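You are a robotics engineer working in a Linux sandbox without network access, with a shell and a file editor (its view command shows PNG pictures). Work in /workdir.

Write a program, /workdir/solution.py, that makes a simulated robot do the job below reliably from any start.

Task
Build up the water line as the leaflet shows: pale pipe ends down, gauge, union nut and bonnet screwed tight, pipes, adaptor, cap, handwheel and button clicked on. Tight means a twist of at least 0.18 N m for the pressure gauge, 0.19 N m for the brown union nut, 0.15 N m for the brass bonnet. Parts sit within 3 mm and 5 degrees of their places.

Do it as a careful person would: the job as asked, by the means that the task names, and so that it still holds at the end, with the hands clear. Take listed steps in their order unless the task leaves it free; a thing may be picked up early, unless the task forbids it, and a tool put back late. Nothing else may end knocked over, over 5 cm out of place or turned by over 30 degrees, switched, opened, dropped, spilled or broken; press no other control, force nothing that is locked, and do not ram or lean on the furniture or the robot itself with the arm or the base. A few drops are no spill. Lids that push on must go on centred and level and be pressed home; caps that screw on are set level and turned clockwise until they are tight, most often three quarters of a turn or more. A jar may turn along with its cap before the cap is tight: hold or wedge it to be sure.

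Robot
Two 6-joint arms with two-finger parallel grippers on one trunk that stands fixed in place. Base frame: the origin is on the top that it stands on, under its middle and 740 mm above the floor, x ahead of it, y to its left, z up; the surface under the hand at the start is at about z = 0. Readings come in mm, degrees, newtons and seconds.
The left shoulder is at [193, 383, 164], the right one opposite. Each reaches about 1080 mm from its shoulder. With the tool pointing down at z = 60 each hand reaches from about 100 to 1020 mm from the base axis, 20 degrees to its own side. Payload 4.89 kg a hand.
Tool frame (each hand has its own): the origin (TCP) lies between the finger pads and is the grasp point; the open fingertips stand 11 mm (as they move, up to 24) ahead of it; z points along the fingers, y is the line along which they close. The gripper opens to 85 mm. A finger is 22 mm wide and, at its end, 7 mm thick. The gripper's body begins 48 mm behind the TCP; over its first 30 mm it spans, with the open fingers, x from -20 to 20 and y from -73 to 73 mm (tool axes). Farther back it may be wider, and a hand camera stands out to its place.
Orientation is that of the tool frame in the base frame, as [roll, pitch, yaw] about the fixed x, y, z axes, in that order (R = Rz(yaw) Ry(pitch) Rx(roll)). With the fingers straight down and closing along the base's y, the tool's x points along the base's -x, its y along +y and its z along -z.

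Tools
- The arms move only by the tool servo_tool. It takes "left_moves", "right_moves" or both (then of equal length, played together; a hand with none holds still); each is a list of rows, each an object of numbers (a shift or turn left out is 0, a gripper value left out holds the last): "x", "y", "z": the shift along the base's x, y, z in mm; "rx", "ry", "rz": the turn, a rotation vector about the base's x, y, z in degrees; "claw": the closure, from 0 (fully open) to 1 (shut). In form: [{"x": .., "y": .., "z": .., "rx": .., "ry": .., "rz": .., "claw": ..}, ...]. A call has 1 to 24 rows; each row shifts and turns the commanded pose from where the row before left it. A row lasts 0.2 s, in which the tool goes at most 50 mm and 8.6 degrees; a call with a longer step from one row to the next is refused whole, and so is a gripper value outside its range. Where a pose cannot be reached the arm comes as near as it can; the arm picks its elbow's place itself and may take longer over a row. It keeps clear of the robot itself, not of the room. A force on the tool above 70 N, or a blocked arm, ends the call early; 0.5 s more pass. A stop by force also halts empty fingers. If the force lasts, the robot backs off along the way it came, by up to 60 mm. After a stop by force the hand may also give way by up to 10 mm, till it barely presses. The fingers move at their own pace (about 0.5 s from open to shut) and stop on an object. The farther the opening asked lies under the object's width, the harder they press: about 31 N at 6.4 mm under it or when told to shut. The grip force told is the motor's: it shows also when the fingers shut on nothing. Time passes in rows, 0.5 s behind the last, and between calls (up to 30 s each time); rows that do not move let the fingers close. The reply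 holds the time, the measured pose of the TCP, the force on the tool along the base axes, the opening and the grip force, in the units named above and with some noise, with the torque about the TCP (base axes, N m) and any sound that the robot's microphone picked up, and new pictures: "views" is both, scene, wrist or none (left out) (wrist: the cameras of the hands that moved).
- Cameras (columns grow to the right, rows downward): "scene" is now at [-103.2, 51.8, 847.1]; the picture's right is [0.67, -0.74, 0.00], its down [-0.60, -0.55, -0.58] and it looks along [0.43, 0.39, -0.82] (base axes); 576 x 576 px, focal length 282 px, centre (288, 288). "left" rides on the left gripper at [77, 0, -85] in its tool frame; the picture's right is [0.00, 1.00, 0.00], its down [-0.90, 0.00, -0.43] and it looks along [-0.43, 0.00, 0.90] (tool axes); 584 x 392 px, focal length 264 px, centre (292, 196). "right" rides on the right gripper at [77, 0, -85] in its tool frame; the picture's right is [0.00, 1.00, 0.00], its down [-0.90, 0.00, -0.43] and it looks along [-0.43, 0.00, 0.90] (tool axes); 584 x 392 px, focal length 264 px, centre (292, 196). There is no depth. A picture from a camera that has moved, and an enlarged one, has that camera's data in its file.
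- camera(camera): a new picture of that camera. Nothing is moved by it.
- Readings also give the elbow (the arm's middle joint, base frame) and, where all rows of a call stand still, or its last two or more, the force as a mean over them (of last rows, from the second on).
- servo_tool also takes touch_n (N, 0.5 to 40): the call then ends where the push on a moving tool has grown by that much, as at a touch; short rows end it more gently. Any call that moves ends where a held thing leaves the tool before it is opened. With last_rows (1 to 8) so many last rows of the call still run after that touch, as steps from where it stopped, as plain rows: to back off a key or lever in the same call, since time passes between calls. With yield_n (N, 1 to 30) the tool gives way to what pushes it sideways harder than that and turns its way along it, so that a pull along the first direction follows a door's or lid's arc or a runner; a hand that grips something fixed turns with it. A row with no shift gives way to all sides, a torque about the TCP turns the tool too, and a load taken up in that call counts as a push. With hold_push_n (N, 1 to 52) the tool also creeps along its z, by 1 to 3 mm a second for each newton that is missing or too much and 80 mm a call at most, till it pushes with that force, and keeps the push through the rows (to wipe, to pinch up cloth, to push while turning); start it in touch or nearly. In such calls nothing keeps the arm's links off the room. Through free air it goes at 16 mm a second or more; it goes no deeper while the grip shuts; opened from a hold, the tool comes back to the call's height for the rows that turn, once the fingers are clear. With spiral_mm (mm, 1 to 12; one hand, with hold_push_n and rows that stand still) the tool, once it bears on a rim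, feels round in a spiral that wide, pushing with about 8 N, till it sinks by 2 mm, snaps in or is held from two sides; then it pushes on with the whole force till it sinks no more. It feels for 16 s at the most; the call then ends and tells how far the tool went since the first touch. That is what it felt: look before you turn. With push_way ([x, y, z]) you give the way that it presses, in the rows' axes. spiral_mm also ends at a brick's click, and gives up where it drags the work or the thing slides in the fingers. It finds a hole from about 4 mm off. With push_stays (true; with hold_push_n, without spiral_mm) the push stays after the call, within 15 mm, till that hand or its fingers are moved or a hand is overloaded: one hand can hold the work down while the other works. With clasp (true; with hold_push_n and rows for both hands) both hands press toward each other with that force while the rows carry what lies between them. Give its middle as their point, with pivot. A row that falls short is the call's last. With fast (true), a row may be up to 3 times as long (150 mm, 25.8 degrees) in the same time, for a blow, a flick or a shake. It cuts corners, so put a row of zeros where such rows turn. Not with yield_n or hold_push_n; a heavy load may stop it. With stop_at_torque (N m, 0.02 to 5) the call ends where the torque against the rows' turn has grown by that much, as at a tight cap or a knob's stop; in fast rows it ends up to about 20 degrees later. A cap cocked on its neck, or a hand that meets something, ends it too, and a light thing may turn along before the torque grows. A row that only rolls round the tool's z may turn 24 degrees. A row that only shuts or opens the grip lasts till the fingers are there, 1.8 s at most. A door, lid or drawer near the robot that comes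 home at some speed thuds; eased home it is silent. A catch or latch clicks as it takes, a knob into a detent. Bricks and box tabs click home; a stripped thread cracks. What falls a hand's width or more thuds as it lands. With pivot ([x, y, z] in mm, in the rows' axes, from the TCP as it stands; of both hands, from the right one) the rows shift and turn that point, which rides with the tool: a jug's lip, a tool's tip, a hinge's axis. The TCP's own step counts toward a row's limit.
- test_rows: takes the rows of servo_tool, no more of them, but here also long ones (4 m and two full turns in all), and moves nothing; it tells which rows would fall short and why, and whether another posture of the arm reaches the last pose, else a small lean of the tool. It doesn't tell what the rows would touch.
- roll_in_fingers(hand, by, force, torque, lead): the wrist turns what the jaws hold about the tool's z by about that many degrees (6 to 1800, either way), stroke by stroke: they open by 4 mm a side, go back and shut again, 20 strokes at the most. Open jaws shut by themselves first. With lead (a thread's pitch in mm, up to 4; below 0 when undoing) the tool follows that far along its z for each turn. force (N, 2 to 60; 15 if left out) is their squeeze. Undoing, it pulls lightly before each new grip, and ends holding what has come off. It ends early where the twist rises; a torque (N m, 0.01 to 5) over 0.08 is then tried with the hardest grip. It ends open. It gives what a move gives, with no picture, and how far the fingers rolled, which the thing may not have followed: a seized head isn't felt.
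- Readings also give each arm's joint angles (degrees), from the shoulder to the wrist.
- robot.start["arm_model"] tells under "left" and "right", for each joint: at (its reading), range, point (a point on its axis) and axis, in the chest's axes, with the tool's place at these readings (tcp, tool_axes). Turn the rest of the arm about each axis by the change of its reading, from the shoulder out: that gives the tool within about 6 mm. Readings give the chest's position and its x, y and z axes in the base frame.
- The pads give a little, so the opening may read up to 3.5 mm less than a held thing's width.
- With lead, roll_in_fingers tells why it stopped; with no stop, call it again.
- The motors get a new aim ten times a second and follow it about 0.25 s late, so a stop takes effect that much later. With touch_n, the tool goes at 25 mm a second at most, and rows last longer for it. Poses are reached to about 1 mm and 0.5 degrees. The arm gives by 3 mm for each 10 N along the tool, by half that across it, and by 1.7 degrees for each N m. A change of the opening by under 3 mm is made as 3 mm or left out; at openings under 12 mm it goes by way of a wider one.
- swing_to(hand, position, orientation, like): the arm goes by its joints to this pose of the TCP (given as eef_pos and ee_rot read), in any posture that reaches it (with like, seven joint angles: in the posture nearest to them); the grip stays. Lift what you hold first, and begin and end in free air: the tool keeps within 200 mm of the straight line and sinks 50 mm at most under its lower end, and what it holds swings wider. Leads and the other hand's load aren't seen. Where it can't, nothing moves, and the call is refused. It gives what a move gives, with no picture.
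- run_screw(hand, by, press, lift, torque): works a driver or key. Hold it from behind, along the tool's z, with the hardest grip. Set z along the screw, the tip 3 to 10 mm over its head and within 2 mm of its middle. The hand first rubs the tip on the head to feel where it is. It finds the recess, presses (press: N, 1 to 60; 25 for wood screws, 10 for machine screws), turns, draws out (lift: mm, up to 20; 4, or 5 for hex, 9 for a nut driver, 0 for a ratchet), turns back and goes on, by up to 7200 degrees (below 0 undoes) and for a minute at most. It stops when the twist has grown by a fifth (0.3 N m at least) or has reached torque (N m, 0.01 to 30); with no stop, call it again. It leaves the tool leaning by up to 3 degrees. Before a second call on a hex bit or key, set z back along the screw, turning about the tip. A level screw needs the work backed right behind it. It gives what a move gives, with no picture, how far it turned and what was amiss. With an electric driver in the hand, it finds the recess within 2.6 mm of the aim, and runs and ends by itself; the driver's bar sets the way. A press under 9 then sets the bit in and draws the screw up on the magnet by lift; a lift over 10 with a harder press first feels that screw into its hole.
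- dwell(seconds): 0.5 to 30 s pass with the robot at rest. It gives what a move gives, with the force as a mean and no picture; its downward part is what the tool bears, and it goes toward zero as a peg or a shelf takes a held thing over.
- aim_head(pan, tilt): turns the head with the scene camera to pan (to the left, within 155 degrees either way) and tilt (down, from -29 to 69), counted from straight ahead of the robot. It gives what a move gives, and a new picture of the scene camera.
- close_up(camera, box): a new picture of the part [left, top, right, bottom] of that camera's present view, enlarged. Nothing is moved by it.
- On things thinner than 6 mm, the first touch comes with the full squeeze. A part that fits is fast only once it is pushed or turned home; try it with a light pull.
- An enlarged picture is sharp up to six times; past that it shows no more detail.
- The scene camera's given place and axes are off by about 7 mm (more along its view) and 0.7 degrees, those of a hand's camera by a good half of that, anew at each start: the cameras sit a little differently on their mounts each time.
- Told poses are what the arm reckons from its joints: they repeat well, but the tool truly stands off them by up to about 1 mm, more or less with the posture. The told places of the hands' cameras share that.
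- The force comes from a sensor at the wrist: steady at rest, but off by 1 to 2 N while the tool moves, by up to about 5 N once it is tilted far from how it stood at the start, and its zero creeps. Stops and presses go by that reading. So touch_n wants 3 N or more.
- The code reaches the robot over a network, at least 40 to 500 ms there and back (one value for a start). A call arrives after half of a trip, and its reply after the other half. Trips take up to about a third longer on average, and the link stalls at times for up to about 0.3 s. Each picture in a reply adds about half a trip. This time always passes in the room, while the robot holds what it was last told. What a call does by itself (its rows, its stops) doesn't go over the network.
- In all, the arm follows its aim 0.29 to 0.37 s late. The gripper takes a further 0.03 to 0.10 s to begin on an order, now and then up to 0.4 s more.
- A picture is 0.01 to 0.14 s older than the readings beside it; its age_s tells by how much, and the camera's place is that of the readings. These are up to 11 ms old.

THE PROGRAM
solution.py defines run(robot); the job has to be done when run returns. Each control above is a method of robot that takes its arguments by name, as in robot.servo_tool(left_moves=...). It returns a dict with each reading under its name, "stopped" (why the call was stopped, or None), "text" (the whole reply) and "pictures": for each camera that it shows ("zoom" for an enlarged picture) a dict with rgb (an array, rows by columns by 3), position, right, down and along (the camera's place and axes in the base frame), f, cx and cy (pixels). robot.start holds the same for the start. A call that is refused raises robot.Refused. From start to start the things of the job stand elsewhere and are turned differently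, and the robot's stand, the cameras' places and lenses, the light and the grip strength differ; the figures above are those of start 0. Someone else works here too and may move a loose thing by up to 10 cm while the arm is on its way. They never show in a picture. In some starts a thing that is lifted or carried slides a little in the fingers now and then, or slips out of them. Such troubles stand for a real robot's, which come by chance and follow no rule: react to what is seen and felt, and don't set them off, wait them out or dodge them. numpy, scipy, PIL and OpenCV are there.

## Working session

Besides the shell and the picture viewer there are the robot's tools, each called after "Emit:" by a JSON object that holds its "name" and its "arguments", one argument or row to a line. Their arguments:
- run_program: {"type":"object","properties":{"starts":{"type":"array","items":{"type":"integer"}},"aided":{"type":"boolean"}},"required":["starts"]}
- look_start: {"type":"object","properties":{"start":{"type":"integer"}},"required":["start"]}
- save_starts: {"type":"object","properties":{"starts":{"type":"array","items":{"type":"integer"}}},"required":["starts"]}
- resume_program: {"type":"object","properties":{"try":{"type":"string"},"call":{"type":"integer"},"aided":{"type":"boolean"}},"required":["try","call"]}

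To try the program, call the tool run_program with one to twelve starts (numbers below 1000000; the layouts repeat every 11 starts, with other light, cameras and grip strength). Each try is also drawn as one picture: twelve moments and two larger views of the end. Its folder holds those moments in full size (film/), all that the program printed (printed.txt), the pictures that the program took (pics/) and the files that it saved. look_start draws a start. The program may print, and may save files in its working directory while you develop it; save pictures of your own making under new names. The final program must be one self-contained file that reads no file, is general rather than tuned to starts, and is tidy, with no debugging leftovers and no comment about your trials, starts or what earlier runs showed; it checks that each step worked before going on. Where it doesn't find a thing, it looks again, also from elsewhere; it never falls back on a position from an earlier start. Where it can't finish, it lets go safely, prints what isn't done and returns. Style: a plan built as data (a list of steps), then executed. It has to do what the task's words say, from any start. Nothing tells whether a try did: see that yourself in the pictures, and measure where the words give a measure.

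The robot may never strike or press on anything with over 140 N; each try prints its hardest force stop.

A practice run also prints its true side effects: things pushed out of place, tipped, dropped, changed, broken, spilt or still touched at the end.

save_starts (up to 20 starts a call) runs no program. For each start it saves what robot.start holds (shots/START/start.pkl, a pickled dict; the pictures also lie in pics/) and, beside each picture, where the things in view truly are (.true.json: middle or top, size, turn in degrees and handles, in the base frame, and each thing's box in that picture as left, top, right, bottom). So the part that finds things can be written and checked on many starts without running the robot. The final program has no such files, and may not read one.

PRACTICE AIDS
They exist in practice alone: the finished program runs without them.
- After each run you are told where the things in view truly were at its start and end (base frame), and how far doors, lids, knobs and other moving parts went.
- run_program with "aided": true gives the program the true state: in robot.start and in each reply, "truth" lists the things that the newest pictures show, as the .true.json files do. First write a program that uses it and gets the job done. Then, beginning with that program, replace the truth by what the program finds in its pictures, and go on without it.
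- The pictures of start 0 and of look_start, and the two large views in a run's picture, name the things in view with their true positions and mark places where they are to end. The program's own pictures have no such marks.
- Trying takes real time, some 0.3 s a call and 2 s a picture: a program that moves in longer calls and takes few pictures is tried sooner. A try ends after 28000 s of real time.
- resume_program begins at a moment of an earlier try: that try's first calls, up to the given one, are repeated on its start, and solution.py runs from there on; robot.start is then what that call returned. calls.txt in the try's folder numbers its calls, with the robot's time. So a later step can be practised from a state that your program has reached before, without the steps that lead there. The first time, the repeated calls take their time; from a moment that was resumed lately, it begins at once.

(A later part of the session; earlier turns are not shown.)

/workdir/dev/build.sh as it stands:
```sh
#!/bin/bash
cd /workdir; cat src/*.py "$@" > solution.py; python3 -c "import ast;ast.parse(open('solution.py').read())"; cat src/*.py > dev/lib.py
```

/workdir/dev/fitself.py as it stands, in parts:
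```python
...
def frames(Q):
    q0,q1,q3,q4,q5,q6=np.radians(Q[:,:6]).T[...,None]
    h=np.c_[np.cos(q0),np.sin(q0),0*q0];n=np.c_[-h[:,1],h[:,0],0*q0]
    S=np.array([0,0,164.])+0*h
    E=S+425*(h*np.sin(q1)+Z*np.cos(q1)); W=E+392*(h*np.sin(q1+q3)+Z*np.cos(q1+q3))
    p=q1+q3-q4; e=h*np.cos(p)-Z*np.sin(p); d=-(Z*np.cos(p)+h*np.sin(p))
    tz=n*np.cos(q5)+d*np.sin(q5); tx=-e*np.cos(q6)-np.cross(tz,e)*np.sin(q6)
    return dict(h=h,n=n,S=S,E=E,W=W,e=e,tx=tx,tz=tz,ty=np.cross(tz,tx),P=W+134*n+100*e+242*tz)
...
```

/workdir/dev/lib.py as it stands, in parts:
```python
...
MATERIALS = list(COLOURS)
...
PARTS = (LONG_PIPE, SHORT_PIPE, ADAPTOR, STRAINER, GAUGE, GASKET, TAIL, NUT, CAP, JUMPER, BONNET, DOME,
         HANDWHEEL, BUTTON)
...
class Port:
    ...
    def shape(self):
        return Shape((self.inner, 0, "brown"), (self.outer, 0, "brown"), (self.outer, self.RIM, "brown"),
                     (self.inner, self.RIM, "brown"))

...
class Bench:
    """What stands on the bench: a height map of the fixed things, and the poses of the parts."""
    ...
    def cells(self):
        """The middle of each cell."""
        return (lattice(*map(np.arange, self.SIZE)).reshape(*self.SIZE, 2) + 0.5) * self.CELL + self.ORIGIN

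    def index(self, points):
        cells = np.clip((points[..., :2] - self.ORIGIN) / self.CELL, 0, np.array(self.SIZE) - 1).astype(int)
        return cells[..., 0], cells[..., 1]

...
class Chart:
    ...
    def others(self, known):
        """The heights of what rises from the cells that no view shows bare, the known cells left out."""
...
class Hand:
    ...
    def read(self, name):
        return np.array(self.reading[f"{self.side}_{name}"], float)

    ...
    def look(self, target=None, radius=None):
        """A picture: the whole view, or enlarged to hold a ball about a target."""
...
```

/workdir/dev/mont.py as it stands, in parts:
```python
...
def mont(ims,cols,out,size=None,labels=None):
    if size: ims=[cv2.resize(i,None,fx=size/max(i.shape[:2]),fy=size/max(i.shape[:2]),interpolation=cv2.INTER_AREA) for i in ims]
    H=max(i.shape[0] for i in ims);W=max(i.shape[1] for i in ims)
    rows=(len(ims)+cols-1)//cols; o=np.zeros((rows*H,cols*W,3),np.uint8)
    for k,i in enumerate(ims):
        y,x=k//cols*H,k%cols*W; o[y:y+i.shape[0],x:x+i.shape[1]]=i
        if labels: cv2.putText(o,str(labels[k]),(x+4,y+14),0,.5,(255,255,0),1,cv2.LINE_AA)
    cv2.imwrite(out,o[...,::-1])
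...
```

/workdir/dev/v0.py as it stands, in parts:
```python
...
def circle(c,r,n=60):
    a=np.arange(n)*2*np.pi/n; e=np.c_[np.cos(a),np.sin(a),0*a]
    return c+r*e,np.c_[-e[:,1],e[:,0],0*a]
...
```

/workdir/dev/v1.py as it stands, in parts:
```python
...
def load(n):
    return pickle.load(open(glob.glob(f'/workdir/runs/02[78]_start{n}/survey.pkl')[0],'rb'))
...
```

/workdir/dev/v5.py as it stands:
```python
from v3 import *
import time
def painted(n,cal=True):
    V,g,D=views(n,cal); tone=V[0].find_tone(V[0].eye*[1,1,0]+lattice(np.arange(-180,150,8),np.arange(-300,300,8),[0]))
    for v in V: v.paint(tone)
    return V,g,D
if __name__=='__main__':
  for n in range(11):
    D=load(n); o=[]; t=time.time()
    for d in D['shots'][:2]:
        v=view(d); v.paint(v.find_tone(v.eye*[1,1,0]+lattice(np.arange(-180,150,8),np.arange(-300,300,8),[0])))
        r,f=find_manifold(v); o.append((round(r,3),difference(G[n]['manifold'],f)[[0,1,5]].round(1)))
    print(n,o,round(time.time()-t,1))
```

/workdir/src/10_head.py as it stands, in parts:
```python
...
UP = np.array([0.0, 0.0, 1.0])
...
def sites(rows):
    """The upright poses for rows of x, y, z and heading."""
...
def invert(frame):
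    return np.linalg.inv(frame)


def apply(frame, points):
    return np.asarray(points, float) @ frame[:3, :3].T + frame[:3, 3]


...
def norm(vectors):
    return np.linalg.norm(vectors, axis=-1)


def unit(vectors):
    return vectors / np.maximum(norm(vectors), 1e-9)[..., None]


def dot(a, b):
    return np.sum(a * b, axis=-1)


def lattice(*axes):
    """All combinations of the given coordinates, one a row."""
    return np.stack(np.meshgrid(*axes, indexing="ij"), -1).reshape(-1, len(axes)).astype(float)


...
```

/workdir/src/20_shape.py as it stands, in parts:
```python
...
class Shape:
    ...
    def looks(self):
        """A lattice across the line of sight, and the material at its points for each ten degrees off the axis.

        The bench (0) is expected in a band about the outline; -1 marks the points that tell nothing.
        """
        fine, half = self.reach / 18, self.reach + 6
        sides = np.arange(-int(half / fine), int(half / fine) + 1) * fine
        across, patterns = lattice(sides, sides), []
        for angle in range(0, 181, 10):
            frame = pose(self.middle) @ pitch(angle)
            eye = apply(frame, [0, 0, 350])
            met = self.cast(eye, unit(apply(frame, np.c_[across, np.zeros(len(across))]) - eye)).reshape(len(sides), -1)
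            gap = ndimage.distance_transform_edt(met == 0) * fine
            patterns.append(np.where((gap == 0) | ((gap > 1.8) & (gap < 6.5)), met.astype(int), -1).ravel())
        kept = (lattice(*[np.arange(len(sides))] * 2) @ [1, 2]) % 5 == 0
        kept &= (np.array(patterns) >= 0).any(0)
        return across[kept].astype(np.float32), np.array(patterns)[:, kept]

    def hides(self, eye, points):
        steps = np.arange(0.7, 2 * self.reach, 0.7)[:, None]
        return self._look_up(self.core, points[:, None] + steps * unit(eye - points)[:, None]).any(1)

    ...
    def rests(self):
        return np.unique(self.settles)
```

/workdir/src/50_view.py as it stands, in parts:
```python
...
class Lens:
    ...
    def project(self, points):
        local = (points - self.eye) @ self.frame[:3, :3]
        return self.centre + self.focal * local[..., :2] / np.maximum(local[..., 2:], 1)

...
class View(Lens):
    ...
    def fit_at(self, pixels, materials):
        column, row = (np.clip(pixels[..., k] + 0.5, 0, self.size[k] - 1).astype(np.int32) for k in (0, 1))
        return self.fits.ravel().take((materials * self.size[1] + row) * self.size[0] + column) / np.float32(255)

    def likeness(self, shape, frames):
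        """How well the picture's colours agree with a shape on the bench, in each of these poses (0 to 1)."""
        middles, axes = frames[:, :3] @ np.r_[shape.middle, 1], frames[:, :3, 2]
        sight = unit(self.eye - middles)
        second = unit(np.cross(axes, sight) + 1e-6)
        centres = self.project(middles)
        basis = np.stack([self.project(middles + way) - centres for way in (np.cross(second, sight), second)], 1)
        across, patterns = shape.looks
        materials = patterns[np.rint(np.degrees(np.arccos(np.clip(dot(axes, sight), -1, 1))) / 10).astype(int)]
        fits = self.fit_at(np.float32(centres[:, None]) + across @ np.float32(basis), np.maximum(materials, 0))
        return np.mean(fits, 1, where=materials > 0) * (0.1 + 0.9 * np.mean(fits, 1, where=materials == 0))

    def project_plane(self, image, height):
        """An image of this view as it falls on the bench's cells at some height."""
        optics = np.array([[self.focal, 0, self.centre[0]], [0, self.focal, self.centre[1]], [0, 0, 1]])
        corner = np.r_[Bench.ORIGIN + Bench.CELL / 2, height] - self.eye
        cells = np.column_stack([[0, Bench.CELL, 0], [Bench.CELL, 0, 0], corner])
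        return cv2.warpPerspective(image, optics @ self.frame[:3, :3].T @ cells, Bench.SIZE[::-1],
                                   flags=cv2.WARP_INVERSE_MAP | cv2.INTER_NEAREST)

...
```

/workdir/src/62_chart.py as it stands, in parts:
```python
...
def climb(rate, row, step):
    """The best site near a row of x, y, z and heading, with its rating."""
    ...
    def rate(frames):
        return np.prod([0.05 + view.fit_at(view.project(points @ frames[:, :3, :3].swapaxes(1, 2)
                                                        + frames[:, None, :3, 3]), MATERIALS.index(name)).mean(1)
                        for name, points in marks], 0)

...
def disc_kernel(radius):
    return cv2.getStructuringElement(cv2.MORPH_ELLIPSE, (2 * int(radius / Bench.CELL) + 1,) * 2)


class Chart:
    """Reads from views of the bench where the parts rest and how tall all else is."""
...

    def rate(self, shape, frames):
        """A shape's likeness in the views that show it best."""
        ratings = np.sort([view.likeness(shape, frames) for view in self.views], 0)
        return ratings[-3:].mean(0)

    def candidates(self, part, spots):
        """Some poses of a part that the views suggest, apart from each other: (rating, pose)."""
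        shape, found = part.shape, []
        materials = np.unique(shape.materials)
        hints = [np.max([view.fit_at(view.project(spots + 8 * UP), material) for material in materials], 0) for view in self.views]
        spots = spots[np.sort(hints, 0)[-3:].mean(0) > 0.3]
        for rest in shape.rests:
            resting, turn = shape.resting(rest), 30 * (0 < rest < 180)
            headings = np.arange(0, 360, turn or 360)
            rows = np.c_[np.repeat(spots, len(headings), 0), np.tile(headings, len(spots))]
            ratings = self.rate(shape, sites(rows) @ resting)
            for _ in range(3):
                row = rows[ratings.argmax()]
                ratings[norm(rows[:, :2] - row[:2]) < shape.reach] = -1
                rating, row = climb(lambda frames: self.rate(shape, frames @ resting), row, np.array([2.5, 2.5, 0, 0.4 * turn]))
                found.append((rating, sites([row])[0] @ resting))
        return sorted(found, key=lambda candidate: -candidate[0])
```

```bash
cd /workdir/dev && cat > v7.py <<'E'
from v5 import *
n=int(sys.argv[1]); V,g,D=painted(n)
PAL=np.array([(0,90,0),(150,70,30),(255,210,170),(40,90,255),(220,190,0),(255,0,0),(255,130,0),(20,20,20),(255,255,255),(140,140,170),(190,150,90)])
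ims=[]
for k in map(int,sys.argv[2].split(',')):
    v=V[k]; a=PAL[v.fits.argmax(0)]; a[v.fits.max(0)<128]=(255,0,255)
    ims+=[v.rgb[:600],a.astype(np.uint8)[:600]]
mont(ims,2,'/tmp/a.png',800)
print([len(p.shape.looks[0]) for p in PARTS],[p.shape.rests.tolist() for p in PARTS])
E
python3 v7.py 8 0,3,5
```

```text
[117, 201, 221, 393, 227, 353, 269, 286, 308, 244, 159, 282, 303, 475] [[0, 90, 180], [0, 90, 180], [0, 90, 180], [0, 71, 180], [0, 68, 88, 180], [0, 180], [0, 95, 180], [0, 90, 180], [0, 90, 121, 180], [0, 104, 176], [0, 90, 180], [0, 180], [0, 34, 89, 180], [0, 52, 89, 180]]
```

View /tmp/a.png

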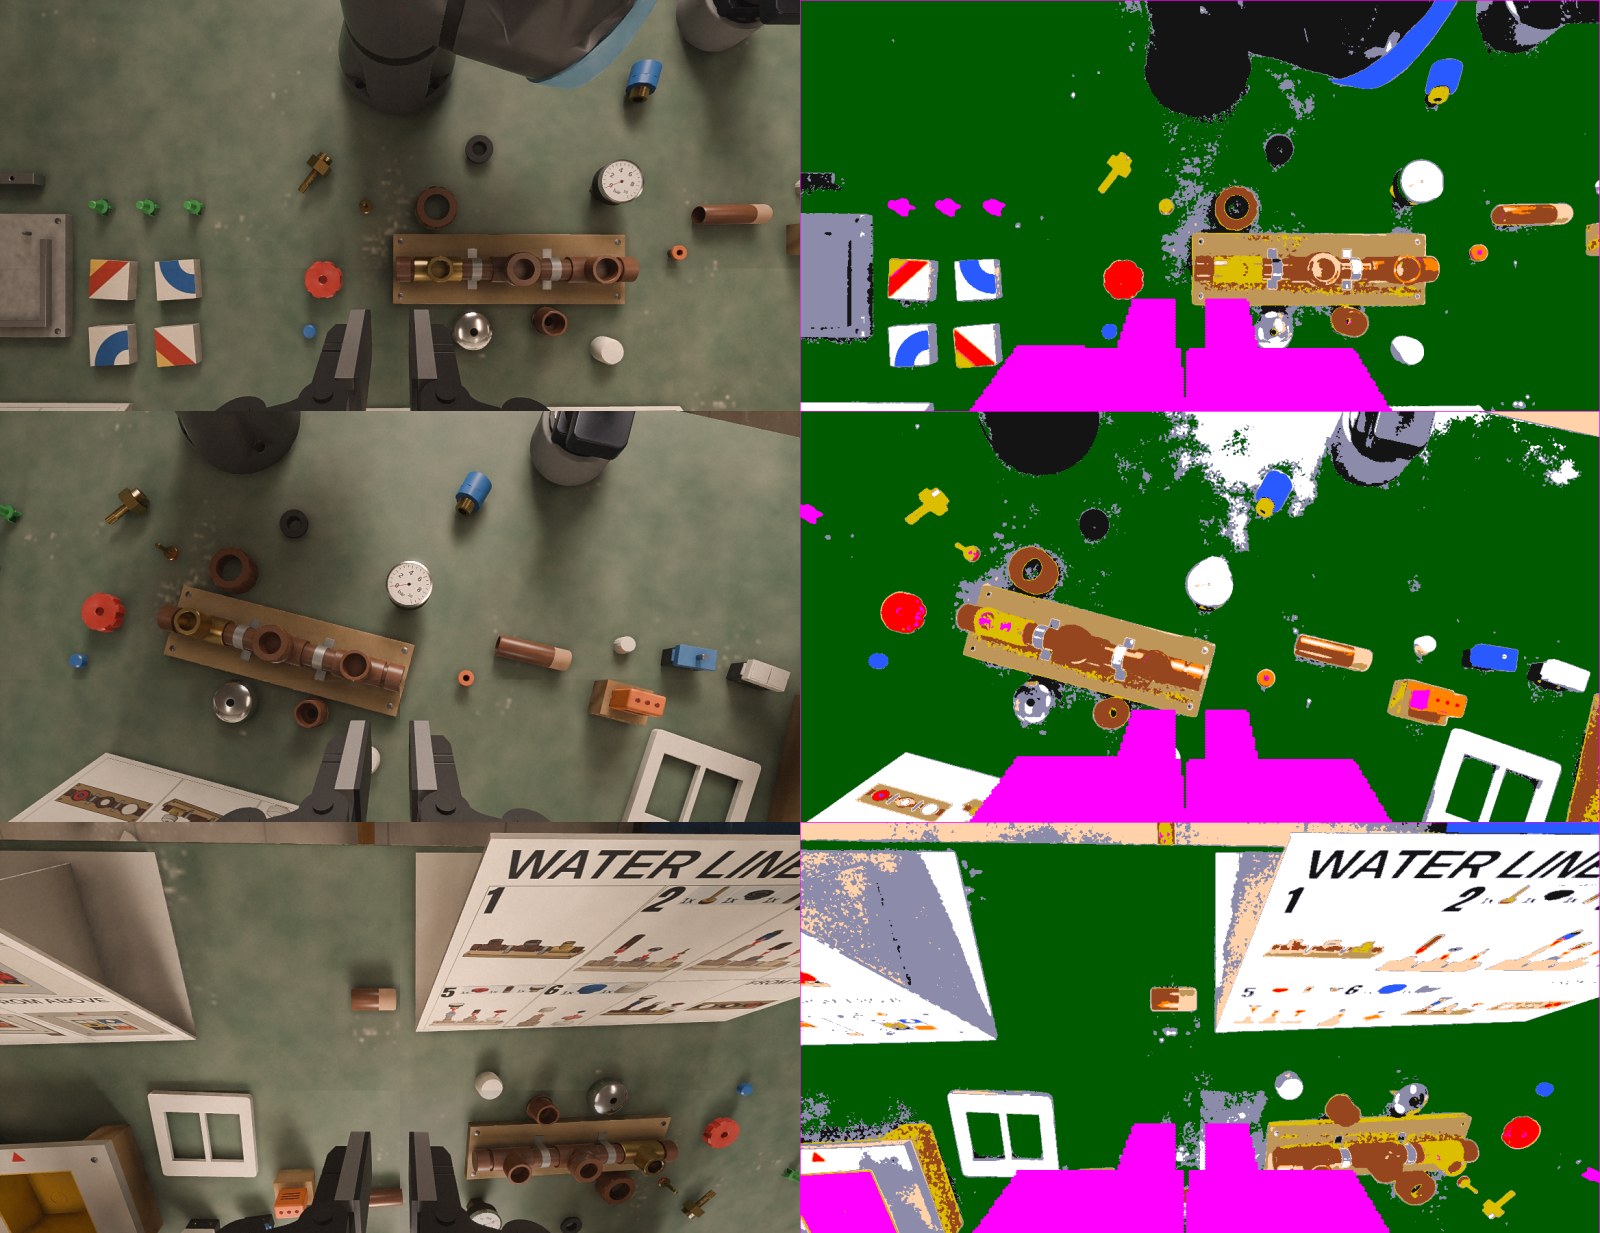

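```bash
cd /workdir && python3 - <<'E'
p='src/20_shape.py'; s=open(p).read()
s=s.replace('''    def hides(self, eye, points):
''','''    def look(self, frames, eye, project):
        """For each of the poses, where the lattice of its look from the eye falls in a picture, and its materials."""
        middles, axes = frames[:, :3] @ np.r_[self.middle, 1], frames[:, :3, 2]
        sight = unit(eye - middles)
        second = unit(np.cross(axes, sight) + [1e-6, 0, 0])
        centres = project(middles)
        basis = np.stack([project(middles + way) - centres for way in (np.cross(second, sight), second)], 1)
        across, patterns = self.looks
        angles = np.degrees(np.arccos(np.clip(dot(axes, sight), -1, 1)))
        return np.float32(centres[:, None]) + across @ np.float32(basis), patterns[np.rint(angles / 10).astype(int)]

    def hides(self, eye, points):
''')
s=s.replace("np.array(patterns)[:, kept]","np.array(patterns, np.int32)[:, kept]")
s=s.replace("fine, half = self.reach / 18, self.reach + 6","fine, half = (self.reach + 6) / 22, self.reach + 6")
open(p,'w').write(s)
p='src/50_view.py'; s=open(p).read()
a=s.index('    def likeness'); b=s.index('    def project_plane')
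s=s[:a]+'''    def likeness(self, shape, frames):
        """How well the picture's colours agree with a shape on the bench, in each of these poses (0 to 1)."""
        pixels, materials = shape.look(frames, self.eye, self.project)
        fits = self.fit_at(pixels, np.maximum(materials, 0))
        spilt = np.max([self.fit_at(pixels, material) for material in np.unique(shape.materials)], 0) * (1 - fits)
        return np.mean(fits, 1, where=materials > 0) * (1 - np.mean(spilt, 1, where=materials == 0)) ** 2

'''+s[b:]
open(p,'w').write(s)
p='src/62_chart.py'; s=open(p).read()
a=s.index('    def rate(self, shape')
s=s[:a]+'''    def rate(self, shape, frames):
        """A shape's likeness in the views that show it best, lessened where the bench round it isn't bare."""
        ratings = np.sort([view.likeness(shape, frames) for view in self.views], 0)
        points, materials = shape.look(frames, 1e6 * UP, lambda points: points[:, :2])
        return ratings[-3:].mean(0) * (1 - np.mean(self.taken[self.bench.index(points)], 1, where=materials == 0))

    def spots(self, shape):
        """The places where patches of a shape's colours, and of about its size, stand out most."""
        layers = [view.project_plane(view.fits[np.unique(shape.materials)].max(0), self.bench.level + 12)
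                  for view in self.views]
        hints = np.sort(layers, 0)[-3:].mean(0, dtype=np.float32) * self.taken
        inner, outer = (cv2.GaussianBlur(hints, (0, 0), share * shape.reach / Bench.CELL) for share in (0.45, 1.1))
        peaks = (inner - outer) * (inner - outer == cv2.dilate(inner - outer, disc_kernel(shape.reach))) * self.within
        return self.bench.cells.reshape(-1, 2)[np.argsort(-peaks, None)[:8]]

    def candidates(self, shape):
        """The poses of a shape that the views suggest, best first: (rating, pose)."""
        found = []
        for spot in self.spots(shape):
            for rest in shape.rests:
                resting, turn = shape.resting(rest), 20 * (0 < rest < 180)
                near = np.array([-1, 0, 1]) * (2 + shape.reach / 8)
                rows = lattice(spot[0] + near, spot[1] + near, [self.bench.level], np.arange(0, 360, turn or 360))
                ratings = self.rate(shape, sites(rows) @ resting)
                if ratings.max() > 0.1:
                    rating, row = climb(lambda frames: self.rate(shape, frames @ resting), rows[ratings.argmax()],
                                        np.array([2.5, 2.5, 0, 0.4 * turn]))
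                    found.append((rating, sites([row])[0] @ resting))
        return sorted(found, key=lambda candidate: -candidate[0])
'''
open(p,'w').write(s)
E
cd dev; ./build.sh; cat > v6.py <<'E'
from v5 import *
for n in map(int,sys.argv[1].split(',')):
    V,g,D=painted(n); b=Bench(); b.manifold=g['manifold']; b.level=g['manifold'][2,3]; t=time.time()
    C=Chart(b,V); t1=time.time()-t
    L=apply(invert(b.manifold),np.dstack([b.cells,np.zeros(b.SIZE)]))
    known=(abs(L[...,0])<42)&(abs(L[...,1])<142)|(norm(abs(b.cells)-[60,420])<80)
    C.taken=C.solid[0]&~known; C.within=(abs(L[...,1])<560)&(b.cells[...,0]>-20)&(b.cells[...,0]<720)
    o=[]
    for p in PARTS:
        cs=C.candidates(p.shape); gt=g['places'][p.name]
        def d(f,q=p): return norm(apply(f,p.shape.middle)-apply(g['places'][q.name],q.shape.middle))
        def right(f): return d(f)<6 and abs(f[:3,2]@gt[:3,2])>.9
        r=max([c for c,f in cs if right(f)],default=0); s=max([c for c,f in cs if d(f)<16 and not right(f)],default=0)
        w=max([c for c,f in cs if d(f)>=16 and min(d(f,q)-q.shape.reach for q in PARTS)<0],default=0); x=max([c for c,f in cs if min(d(f,q)-q.shape.reach for q in PARTS)>0],default=0)
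        o.append(f'{p.name.split()[-1][:3]} {100*r:.0f}/{100*s:.0f}/{100*w:.0f}/{100*x:.0f}'+('!' if r<max(s,w,x) else ''))
    print(n,round(time.time()-t),' '.join(o),flush=True)
E
(python3 v6.py 0,1,2,3,4,5 > /tmp/o1 & python3 v6.py 6,7,8,9,10 > /tmp/o2; wait; cat /tmp/o1 /tmp/o2)
```

```text
0 7 pip 66/0/46/24 pip 82/0/39/14 ada 96/41/25/55 was 0/0/18/54! gau 62/12/33/32 gas 92/0/23/29 tai 74/72/55/40 nut 70/0/54/39 cap 43/44/27/44! jum 38/23/37/24 bon 0/62/71/34! dom 0/39/57/35! han 90/88/14/22 but 96/98/12/18!
1 6 pip 89/0/40/18 pip 74/0/59/0 ada 62/25/26/35 was 71/45/21/0 gau 80/34/34/21 gas 82/0/29/0 tai 76/66/47/46 nut 32/0/53/37! cap 80/76/22/30 jum 73/31/25/20 bon 0/56/71/31! dom 63/0/43/19 han 78/77/15/21 but 99/99/25/16
2 6 pip 60/0/42/16 pip 84/0/50/17 ada 77/28/23/56 was 75/53/23/49 gau 87/34/44/43 gas 73/0/27/30 tai 70/65/58/37 nut 74/0/52/39 cap 81/80/19/46 jum 63/25/24/18 bon 0/0/71/32! dom 71/0/49/44 han 89/84/13/23 but 96/96/22/28!
3 6 pip 64/0/48/16 pip 89/0/40/20 ada 93/38/26/53 was 0/0/26/38! gau 74/13/39/22 gas 92/0/38/17 tai 77/76/57/43 nut 0/16/53/40! cap 69/63/22/33 jum 73/29/39/22 bon 0/63/76/33! dom 66/0/51/36 han 78/79/14/24! but 92/94/16/16!
4 6 pip 74/0/49/16 pip 83/0/43/31 ada 84/31/20/47 was 76/45/13/55 gau 73/13/35/23 gas 86/0/20/13 tai 83/77/47/44 nut 60/0/58/37 cap 38/41/42/29! jum 69/32/38/21 bon 0/56/57/34! dom 56/0/0/20 han 94/91/14/23 but 99/99/22/15
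5 6 pip 56/0/45/27 pip 89/0/46/28 ada 86/36/22/55 was 75/51/21/32 gau 0/0/41/24! gas 76/0/25/24 tai 75/75/55/42 nut 0/22/53/37! cap 86/81/22/32 jum 61/29/31/21 bon 0/0/63/25! dom 61/0/46/23 han 58/51/16/23 but 94/95/19/17!
6 7 pip 78/0/40/18 pip 91/0/53/21 ada 92/40/22/55 was 72/59/21/27 gau 57/21/44/41 gas 94/0/24/29 tai 79/74/55/39 nut 79/0/53/34 cap 89/81/24/55 jum 55/24/34/18 bon 0/0/72/35! dom 62/0/40/39 han 86/84/14/22 but 92/92/16/17
7 6 pip 56/0/47/21 pip 80/0/36/23 ada 97/50/23/51 was 76/61/20/22 gau 0/0/39/25! gas 93/0/28/25 tai 78/78/49/39! nut 62/0/61/35 cap 79/71/24/30 jum 69/28/27/15 bon 83/0/69/32 dom 58/0/45/24 han 85/85/13/21! but 98/99/20/18!
8 6 pip 49/0/34/0 pip 57/0/28/18 ada 83/26/29/34 was 0/0/27/14! gau 0/0/41/41! gas 58/0/31/22 tai 45/44/41/27 nut 23/0/40/30! cap 87/80/0/51 jum 66/27/28/18 bon 0/0/73/26! dom 0/43/55/48! han 91/88/16/21 but 96/97/16/18!
9 6 pip 62/0/39/20 pip 59/0/43/15 ada 94/46/19/47 was 0/0/18/26! gau 0/0/38/29! gas 86/0/27/15 tai 72/75/40/41! nut 0/23/55/40! cap 78/76/43/32 jum 34/19/36/26! bon 0/40/34/31! dom 69/0/57/26 han 92/85/15/25 but 94/94/19/24!
10 6 pip 56/0/32/25 pip 86/11/51/26 ada 86/33/25/35 was 78/59/20/32 gau 0/19/29/25! gas 91/0/21/20 tai 71/69/53/45 nut 53/0/55/40! cap 64/68/52/31! jum 72/26/32/20 bon 0/54/63/30! dom 68/0/38/23 han 83/75/15/23 but 98/100/18/16!
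```

```bash
cd /workdir/dev && cat > v8.py <<'E'
from v5 import *
ims=[]
for n in map(int,sys.argv[1].split(',')):
    V,g,D=painted(n); b=Bench(); b.manifold=g['manifold']; b.level=g['manifold'][2,3]
    C=Chart(b,V); H=C.others(np.zeros(b.SIZE,bool))
    im=cv2.applyColorMap((np.sqrt(H/280)*255).astype(np.uint8),cv2.COLORMAP_TURBO)[...,::-1].copy(); im[H==0]=0
    im2=np.dstack([C.solid[0],C.solid[2],C.solid[4]]).astype(np.uint8)*255
    j=int((b.manifold[1,3]+1100)/2); j0=max(0,j-290); ims+=[im[40:450,j0:j0+580],im2[40:450,j0:j0+580]]
mont(ims,2,'/tmp/a.png')
E
python3 v8.py 8,0,9
```

```text
(no output)
```

View /tmp/a.png

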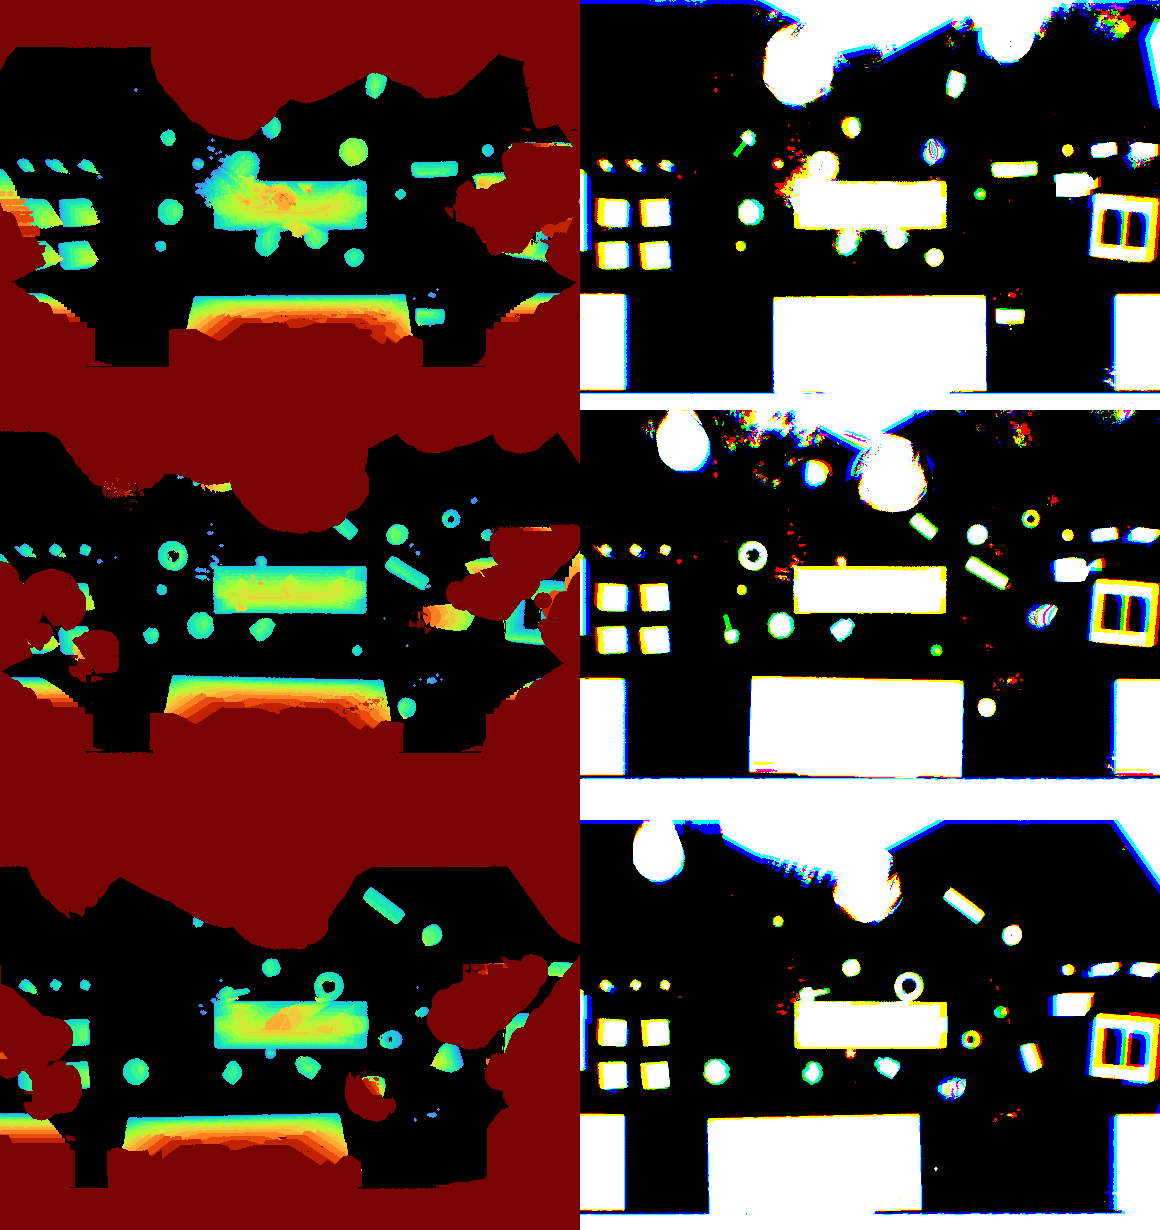

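```bash
cd /workdir/dev && cat > v9.py <<'E'
from v5 import *
ims=[];lab=[]
for n,name in [(2,'bonnet'),(8,'bonnet'),(9,'bonnet'),(9,'nut'),(8,'nut'),(8,'dome'),(9,'jumper'),(4,'cap')]:
    V,g,D=painted(n); p=[p for p in PARTS if name in p.name][0]; f=g['places'][p.name]
    L=np.array([v.likeness(p.shape,f[None])[0] for v in V]); print(n,name,L.round(2))
    for k in np.argsort(-L)[:3]:
        v=V[k]; u=v.project(apply(f,p.shape.middle)).astype(int); px,m=p.shape.look(f[None],v.eye,v.project)
        c=cv2.getRectSubPix(v.rgb,(96,96),tuple(map(float,u))); c=cv2.resize(c,None,fx=2,fy=2); c2=c.copy()
        fit=v.fit_at(px,np.maximum(m,0))[0]
        for q,mm,ff in zip(px[0],m[0],fit):
            if mm>=0: cv2.circle(c2,((q-u+48)*2).astype(int).tolist(),1,(int(255*(1-ff)),int(255*ff),255*int(mm==0)),-1)
        ims.append(c2); lab.append(f'{n} {name} {L[k]:.2f}')
mont(ims,6,'/tmp/a.png',labels=lab)
E
python3 v9.py
```

```text
2 bonnet [0.96 0.47 0.91 0.9  0.04 0.6  0.57 0.  ]
8 bonnet [0.98 0.93 0.94 0.9  0.76 0.87 0.73 0.  ]
9 bonnet [0.79 0.75 0.72 0.75 0.65 0.   0.08 0.  ]
9 nut [0.46 0.61 0.56 0.75 0.51 0.   0.   0.48]
8 nut [0.93 0.85 0.93 0.73 0.55 0.41 0.55 0.  ]
8 dome [0.5  0.56 0.53 0.61 0.62 0.61 0.5  0.54]
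9 jumper [0.21 0.6  0.17 0.51 0.23 0.48 0.   0.28]
4 cap [0.   0.   0.13 0.   0.   0.96 0.08 0.13]
```

View /tmp/a.png

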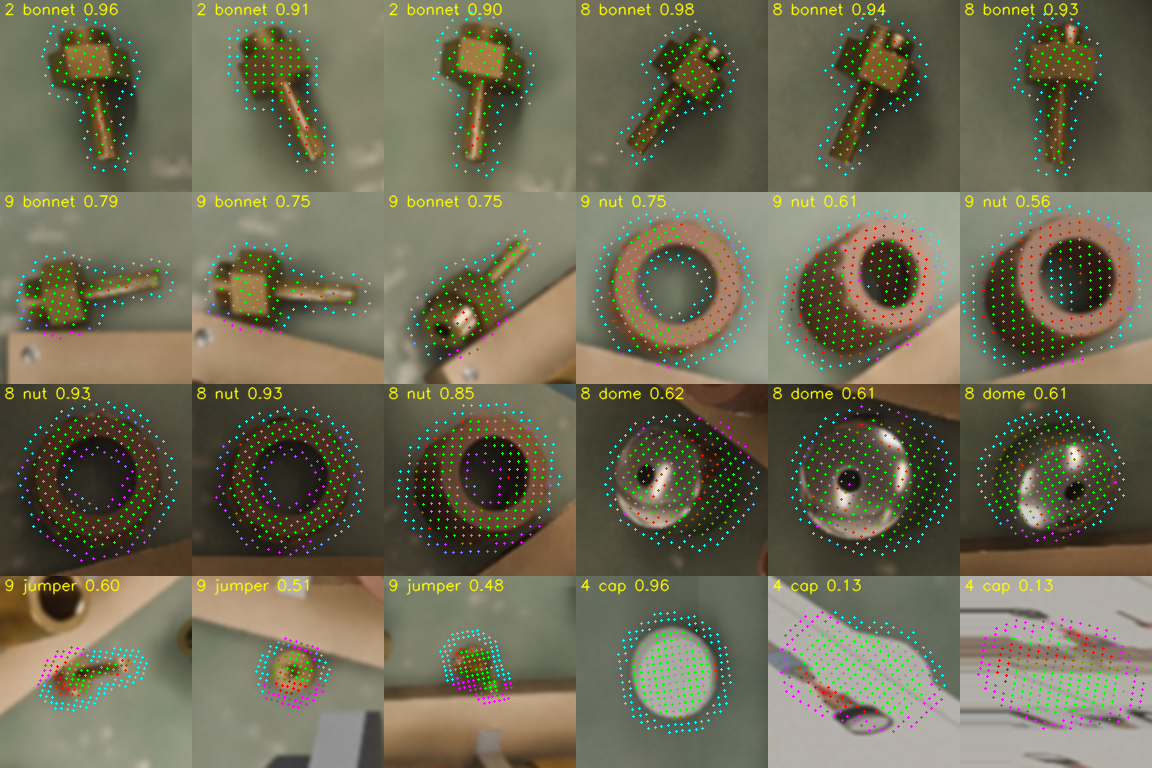

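```bash
cd /workdir/dev && cat > v10.py <<'E'
from lib import *
np.set_printoptions(suppress=True,precision=3)
R=np.load('col.npy'); rng=np.random.default_rng(0)
for m,name in enumerate(MATERIALS):
    f=R[R[:,3]==m][:,:3]
    if name in('brown','pale','blue','brass','red','orange'): f=f[norm(f[:,:2]-[.09,.11])>.09]
    f=f[rng.choice(len(f),min(len(f),20000),replace=False)]
    K=3 if name in('bench','brown','steel','brass') else 2
    mu=np.array([f[np.argsort(f[:,2])][int(len(f)*(k+.5)/K)] for k in range(K)]); sd=np.tile(f.std(0),(K,1)); w=np.ones(K)/K
    for it in range(100):
        d2=(((f[:,None]-mu)/sd)**2).sum(-1); l=np.log(w)-np.log(sd).sum(1)-4*np.log1p(d2/5); r=np.exp(l-l.max(1,keepdims=True)); r/=r.sum(1,keepdims=True); u=r*8/(5+d2)
        w=r.mean(0); mu=(u[...,None]*f[:,None]).sum(0)/u.sum(0)[:,None]; sd=np.sqrt((u[...,None]*(f[:,None]-mu)**2).sum(0)/r.sum(0)[:,None])
    for k in range(K): print(name,w[k].round(2),mu[k],sd[k])
E
python3 v10.py
```

```text
bench 0.23 [-0.007 -0.02  -0.185] [0.029 0.025 0.133]
bench 0.42 [-0.017 -0.002  0.008] [0.017 0.009 0.062]
bench 0.35 [0.001 0.023 0.125] [0.015 0.013 0.056]
brown 0.52 [ 0.451 -0.184 -0.828] [0.053 0.055 0.319]
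brown 0.21 [ 0.336 -0.043 -0.073] [0.044 0.036 0.148]
brown 0.26 [ 0.44  -0.144 -0.243] [0.029 0.032 0.118]
pale 0.37 [ 0.271 -0.067  0.08 ] [0.024 0.031 0.15 ]
pale 0.63 [0.214 0.022 0.372] [0.021 0.02  0.09 ]
blue 0.56 [-0.469  0.511 -0.257] [0.093 0.037 0.274]
blue 0.44 [-0.251  0.421  0.094] [0.07  0.045 0.17 ]
brass 0.44 [ 0.211 -0.419 -0.861] [0.09 0.12 0.25]
brass 0.32 [ 0.287 -0.391 -0.365] [0.032 0.059 0.189]
brass 0.24 [ 0.208 -0.156  0.125] [0.034 0.081 0.202]
red 0.51 [ 0.97  -0.069 -0.33 ] [0.096 0.047 0.228]
red 0.49 [ 0.736  0.01  -0.007] [0.099 0.027 0.094]
orange 0.47 [ 0.569 -0.205  0.083] [0.042 0.063 0.199]
orange 0.53 [ 0.45  -0.074  0.224] [0.05  0.038 0.063]
black 0.52 [ 0.086  0.072 -0.925] [0.029 0.036 0.27 ]
black 0.48 [ 0.094  0.114 -0.556] [0.01  0.015 0.143]
white 0.87 [0.081 0.119 0.522] [0.021 0.018 0.133]
white 0.13 [0.049 0.17  0.705] [0.016 0.007 0.091]
steel 0.29 [-0.013 -0.025 -0.423] [0.059 0.034 0.198]
steel 0.47 [ 0.106  0.077 -0.072] [0.023 0.021 0.247]
steel 0.24 [0.074 0.125 0.406] [0.021 0.019 0.193]
wood 0.55 [ 0.262 -0.177 -0.139] [0.017 0.026 0.117]
wood 0.45 [ 0.229 -0.12   0.066] [0.015 0.022 0.081]
```

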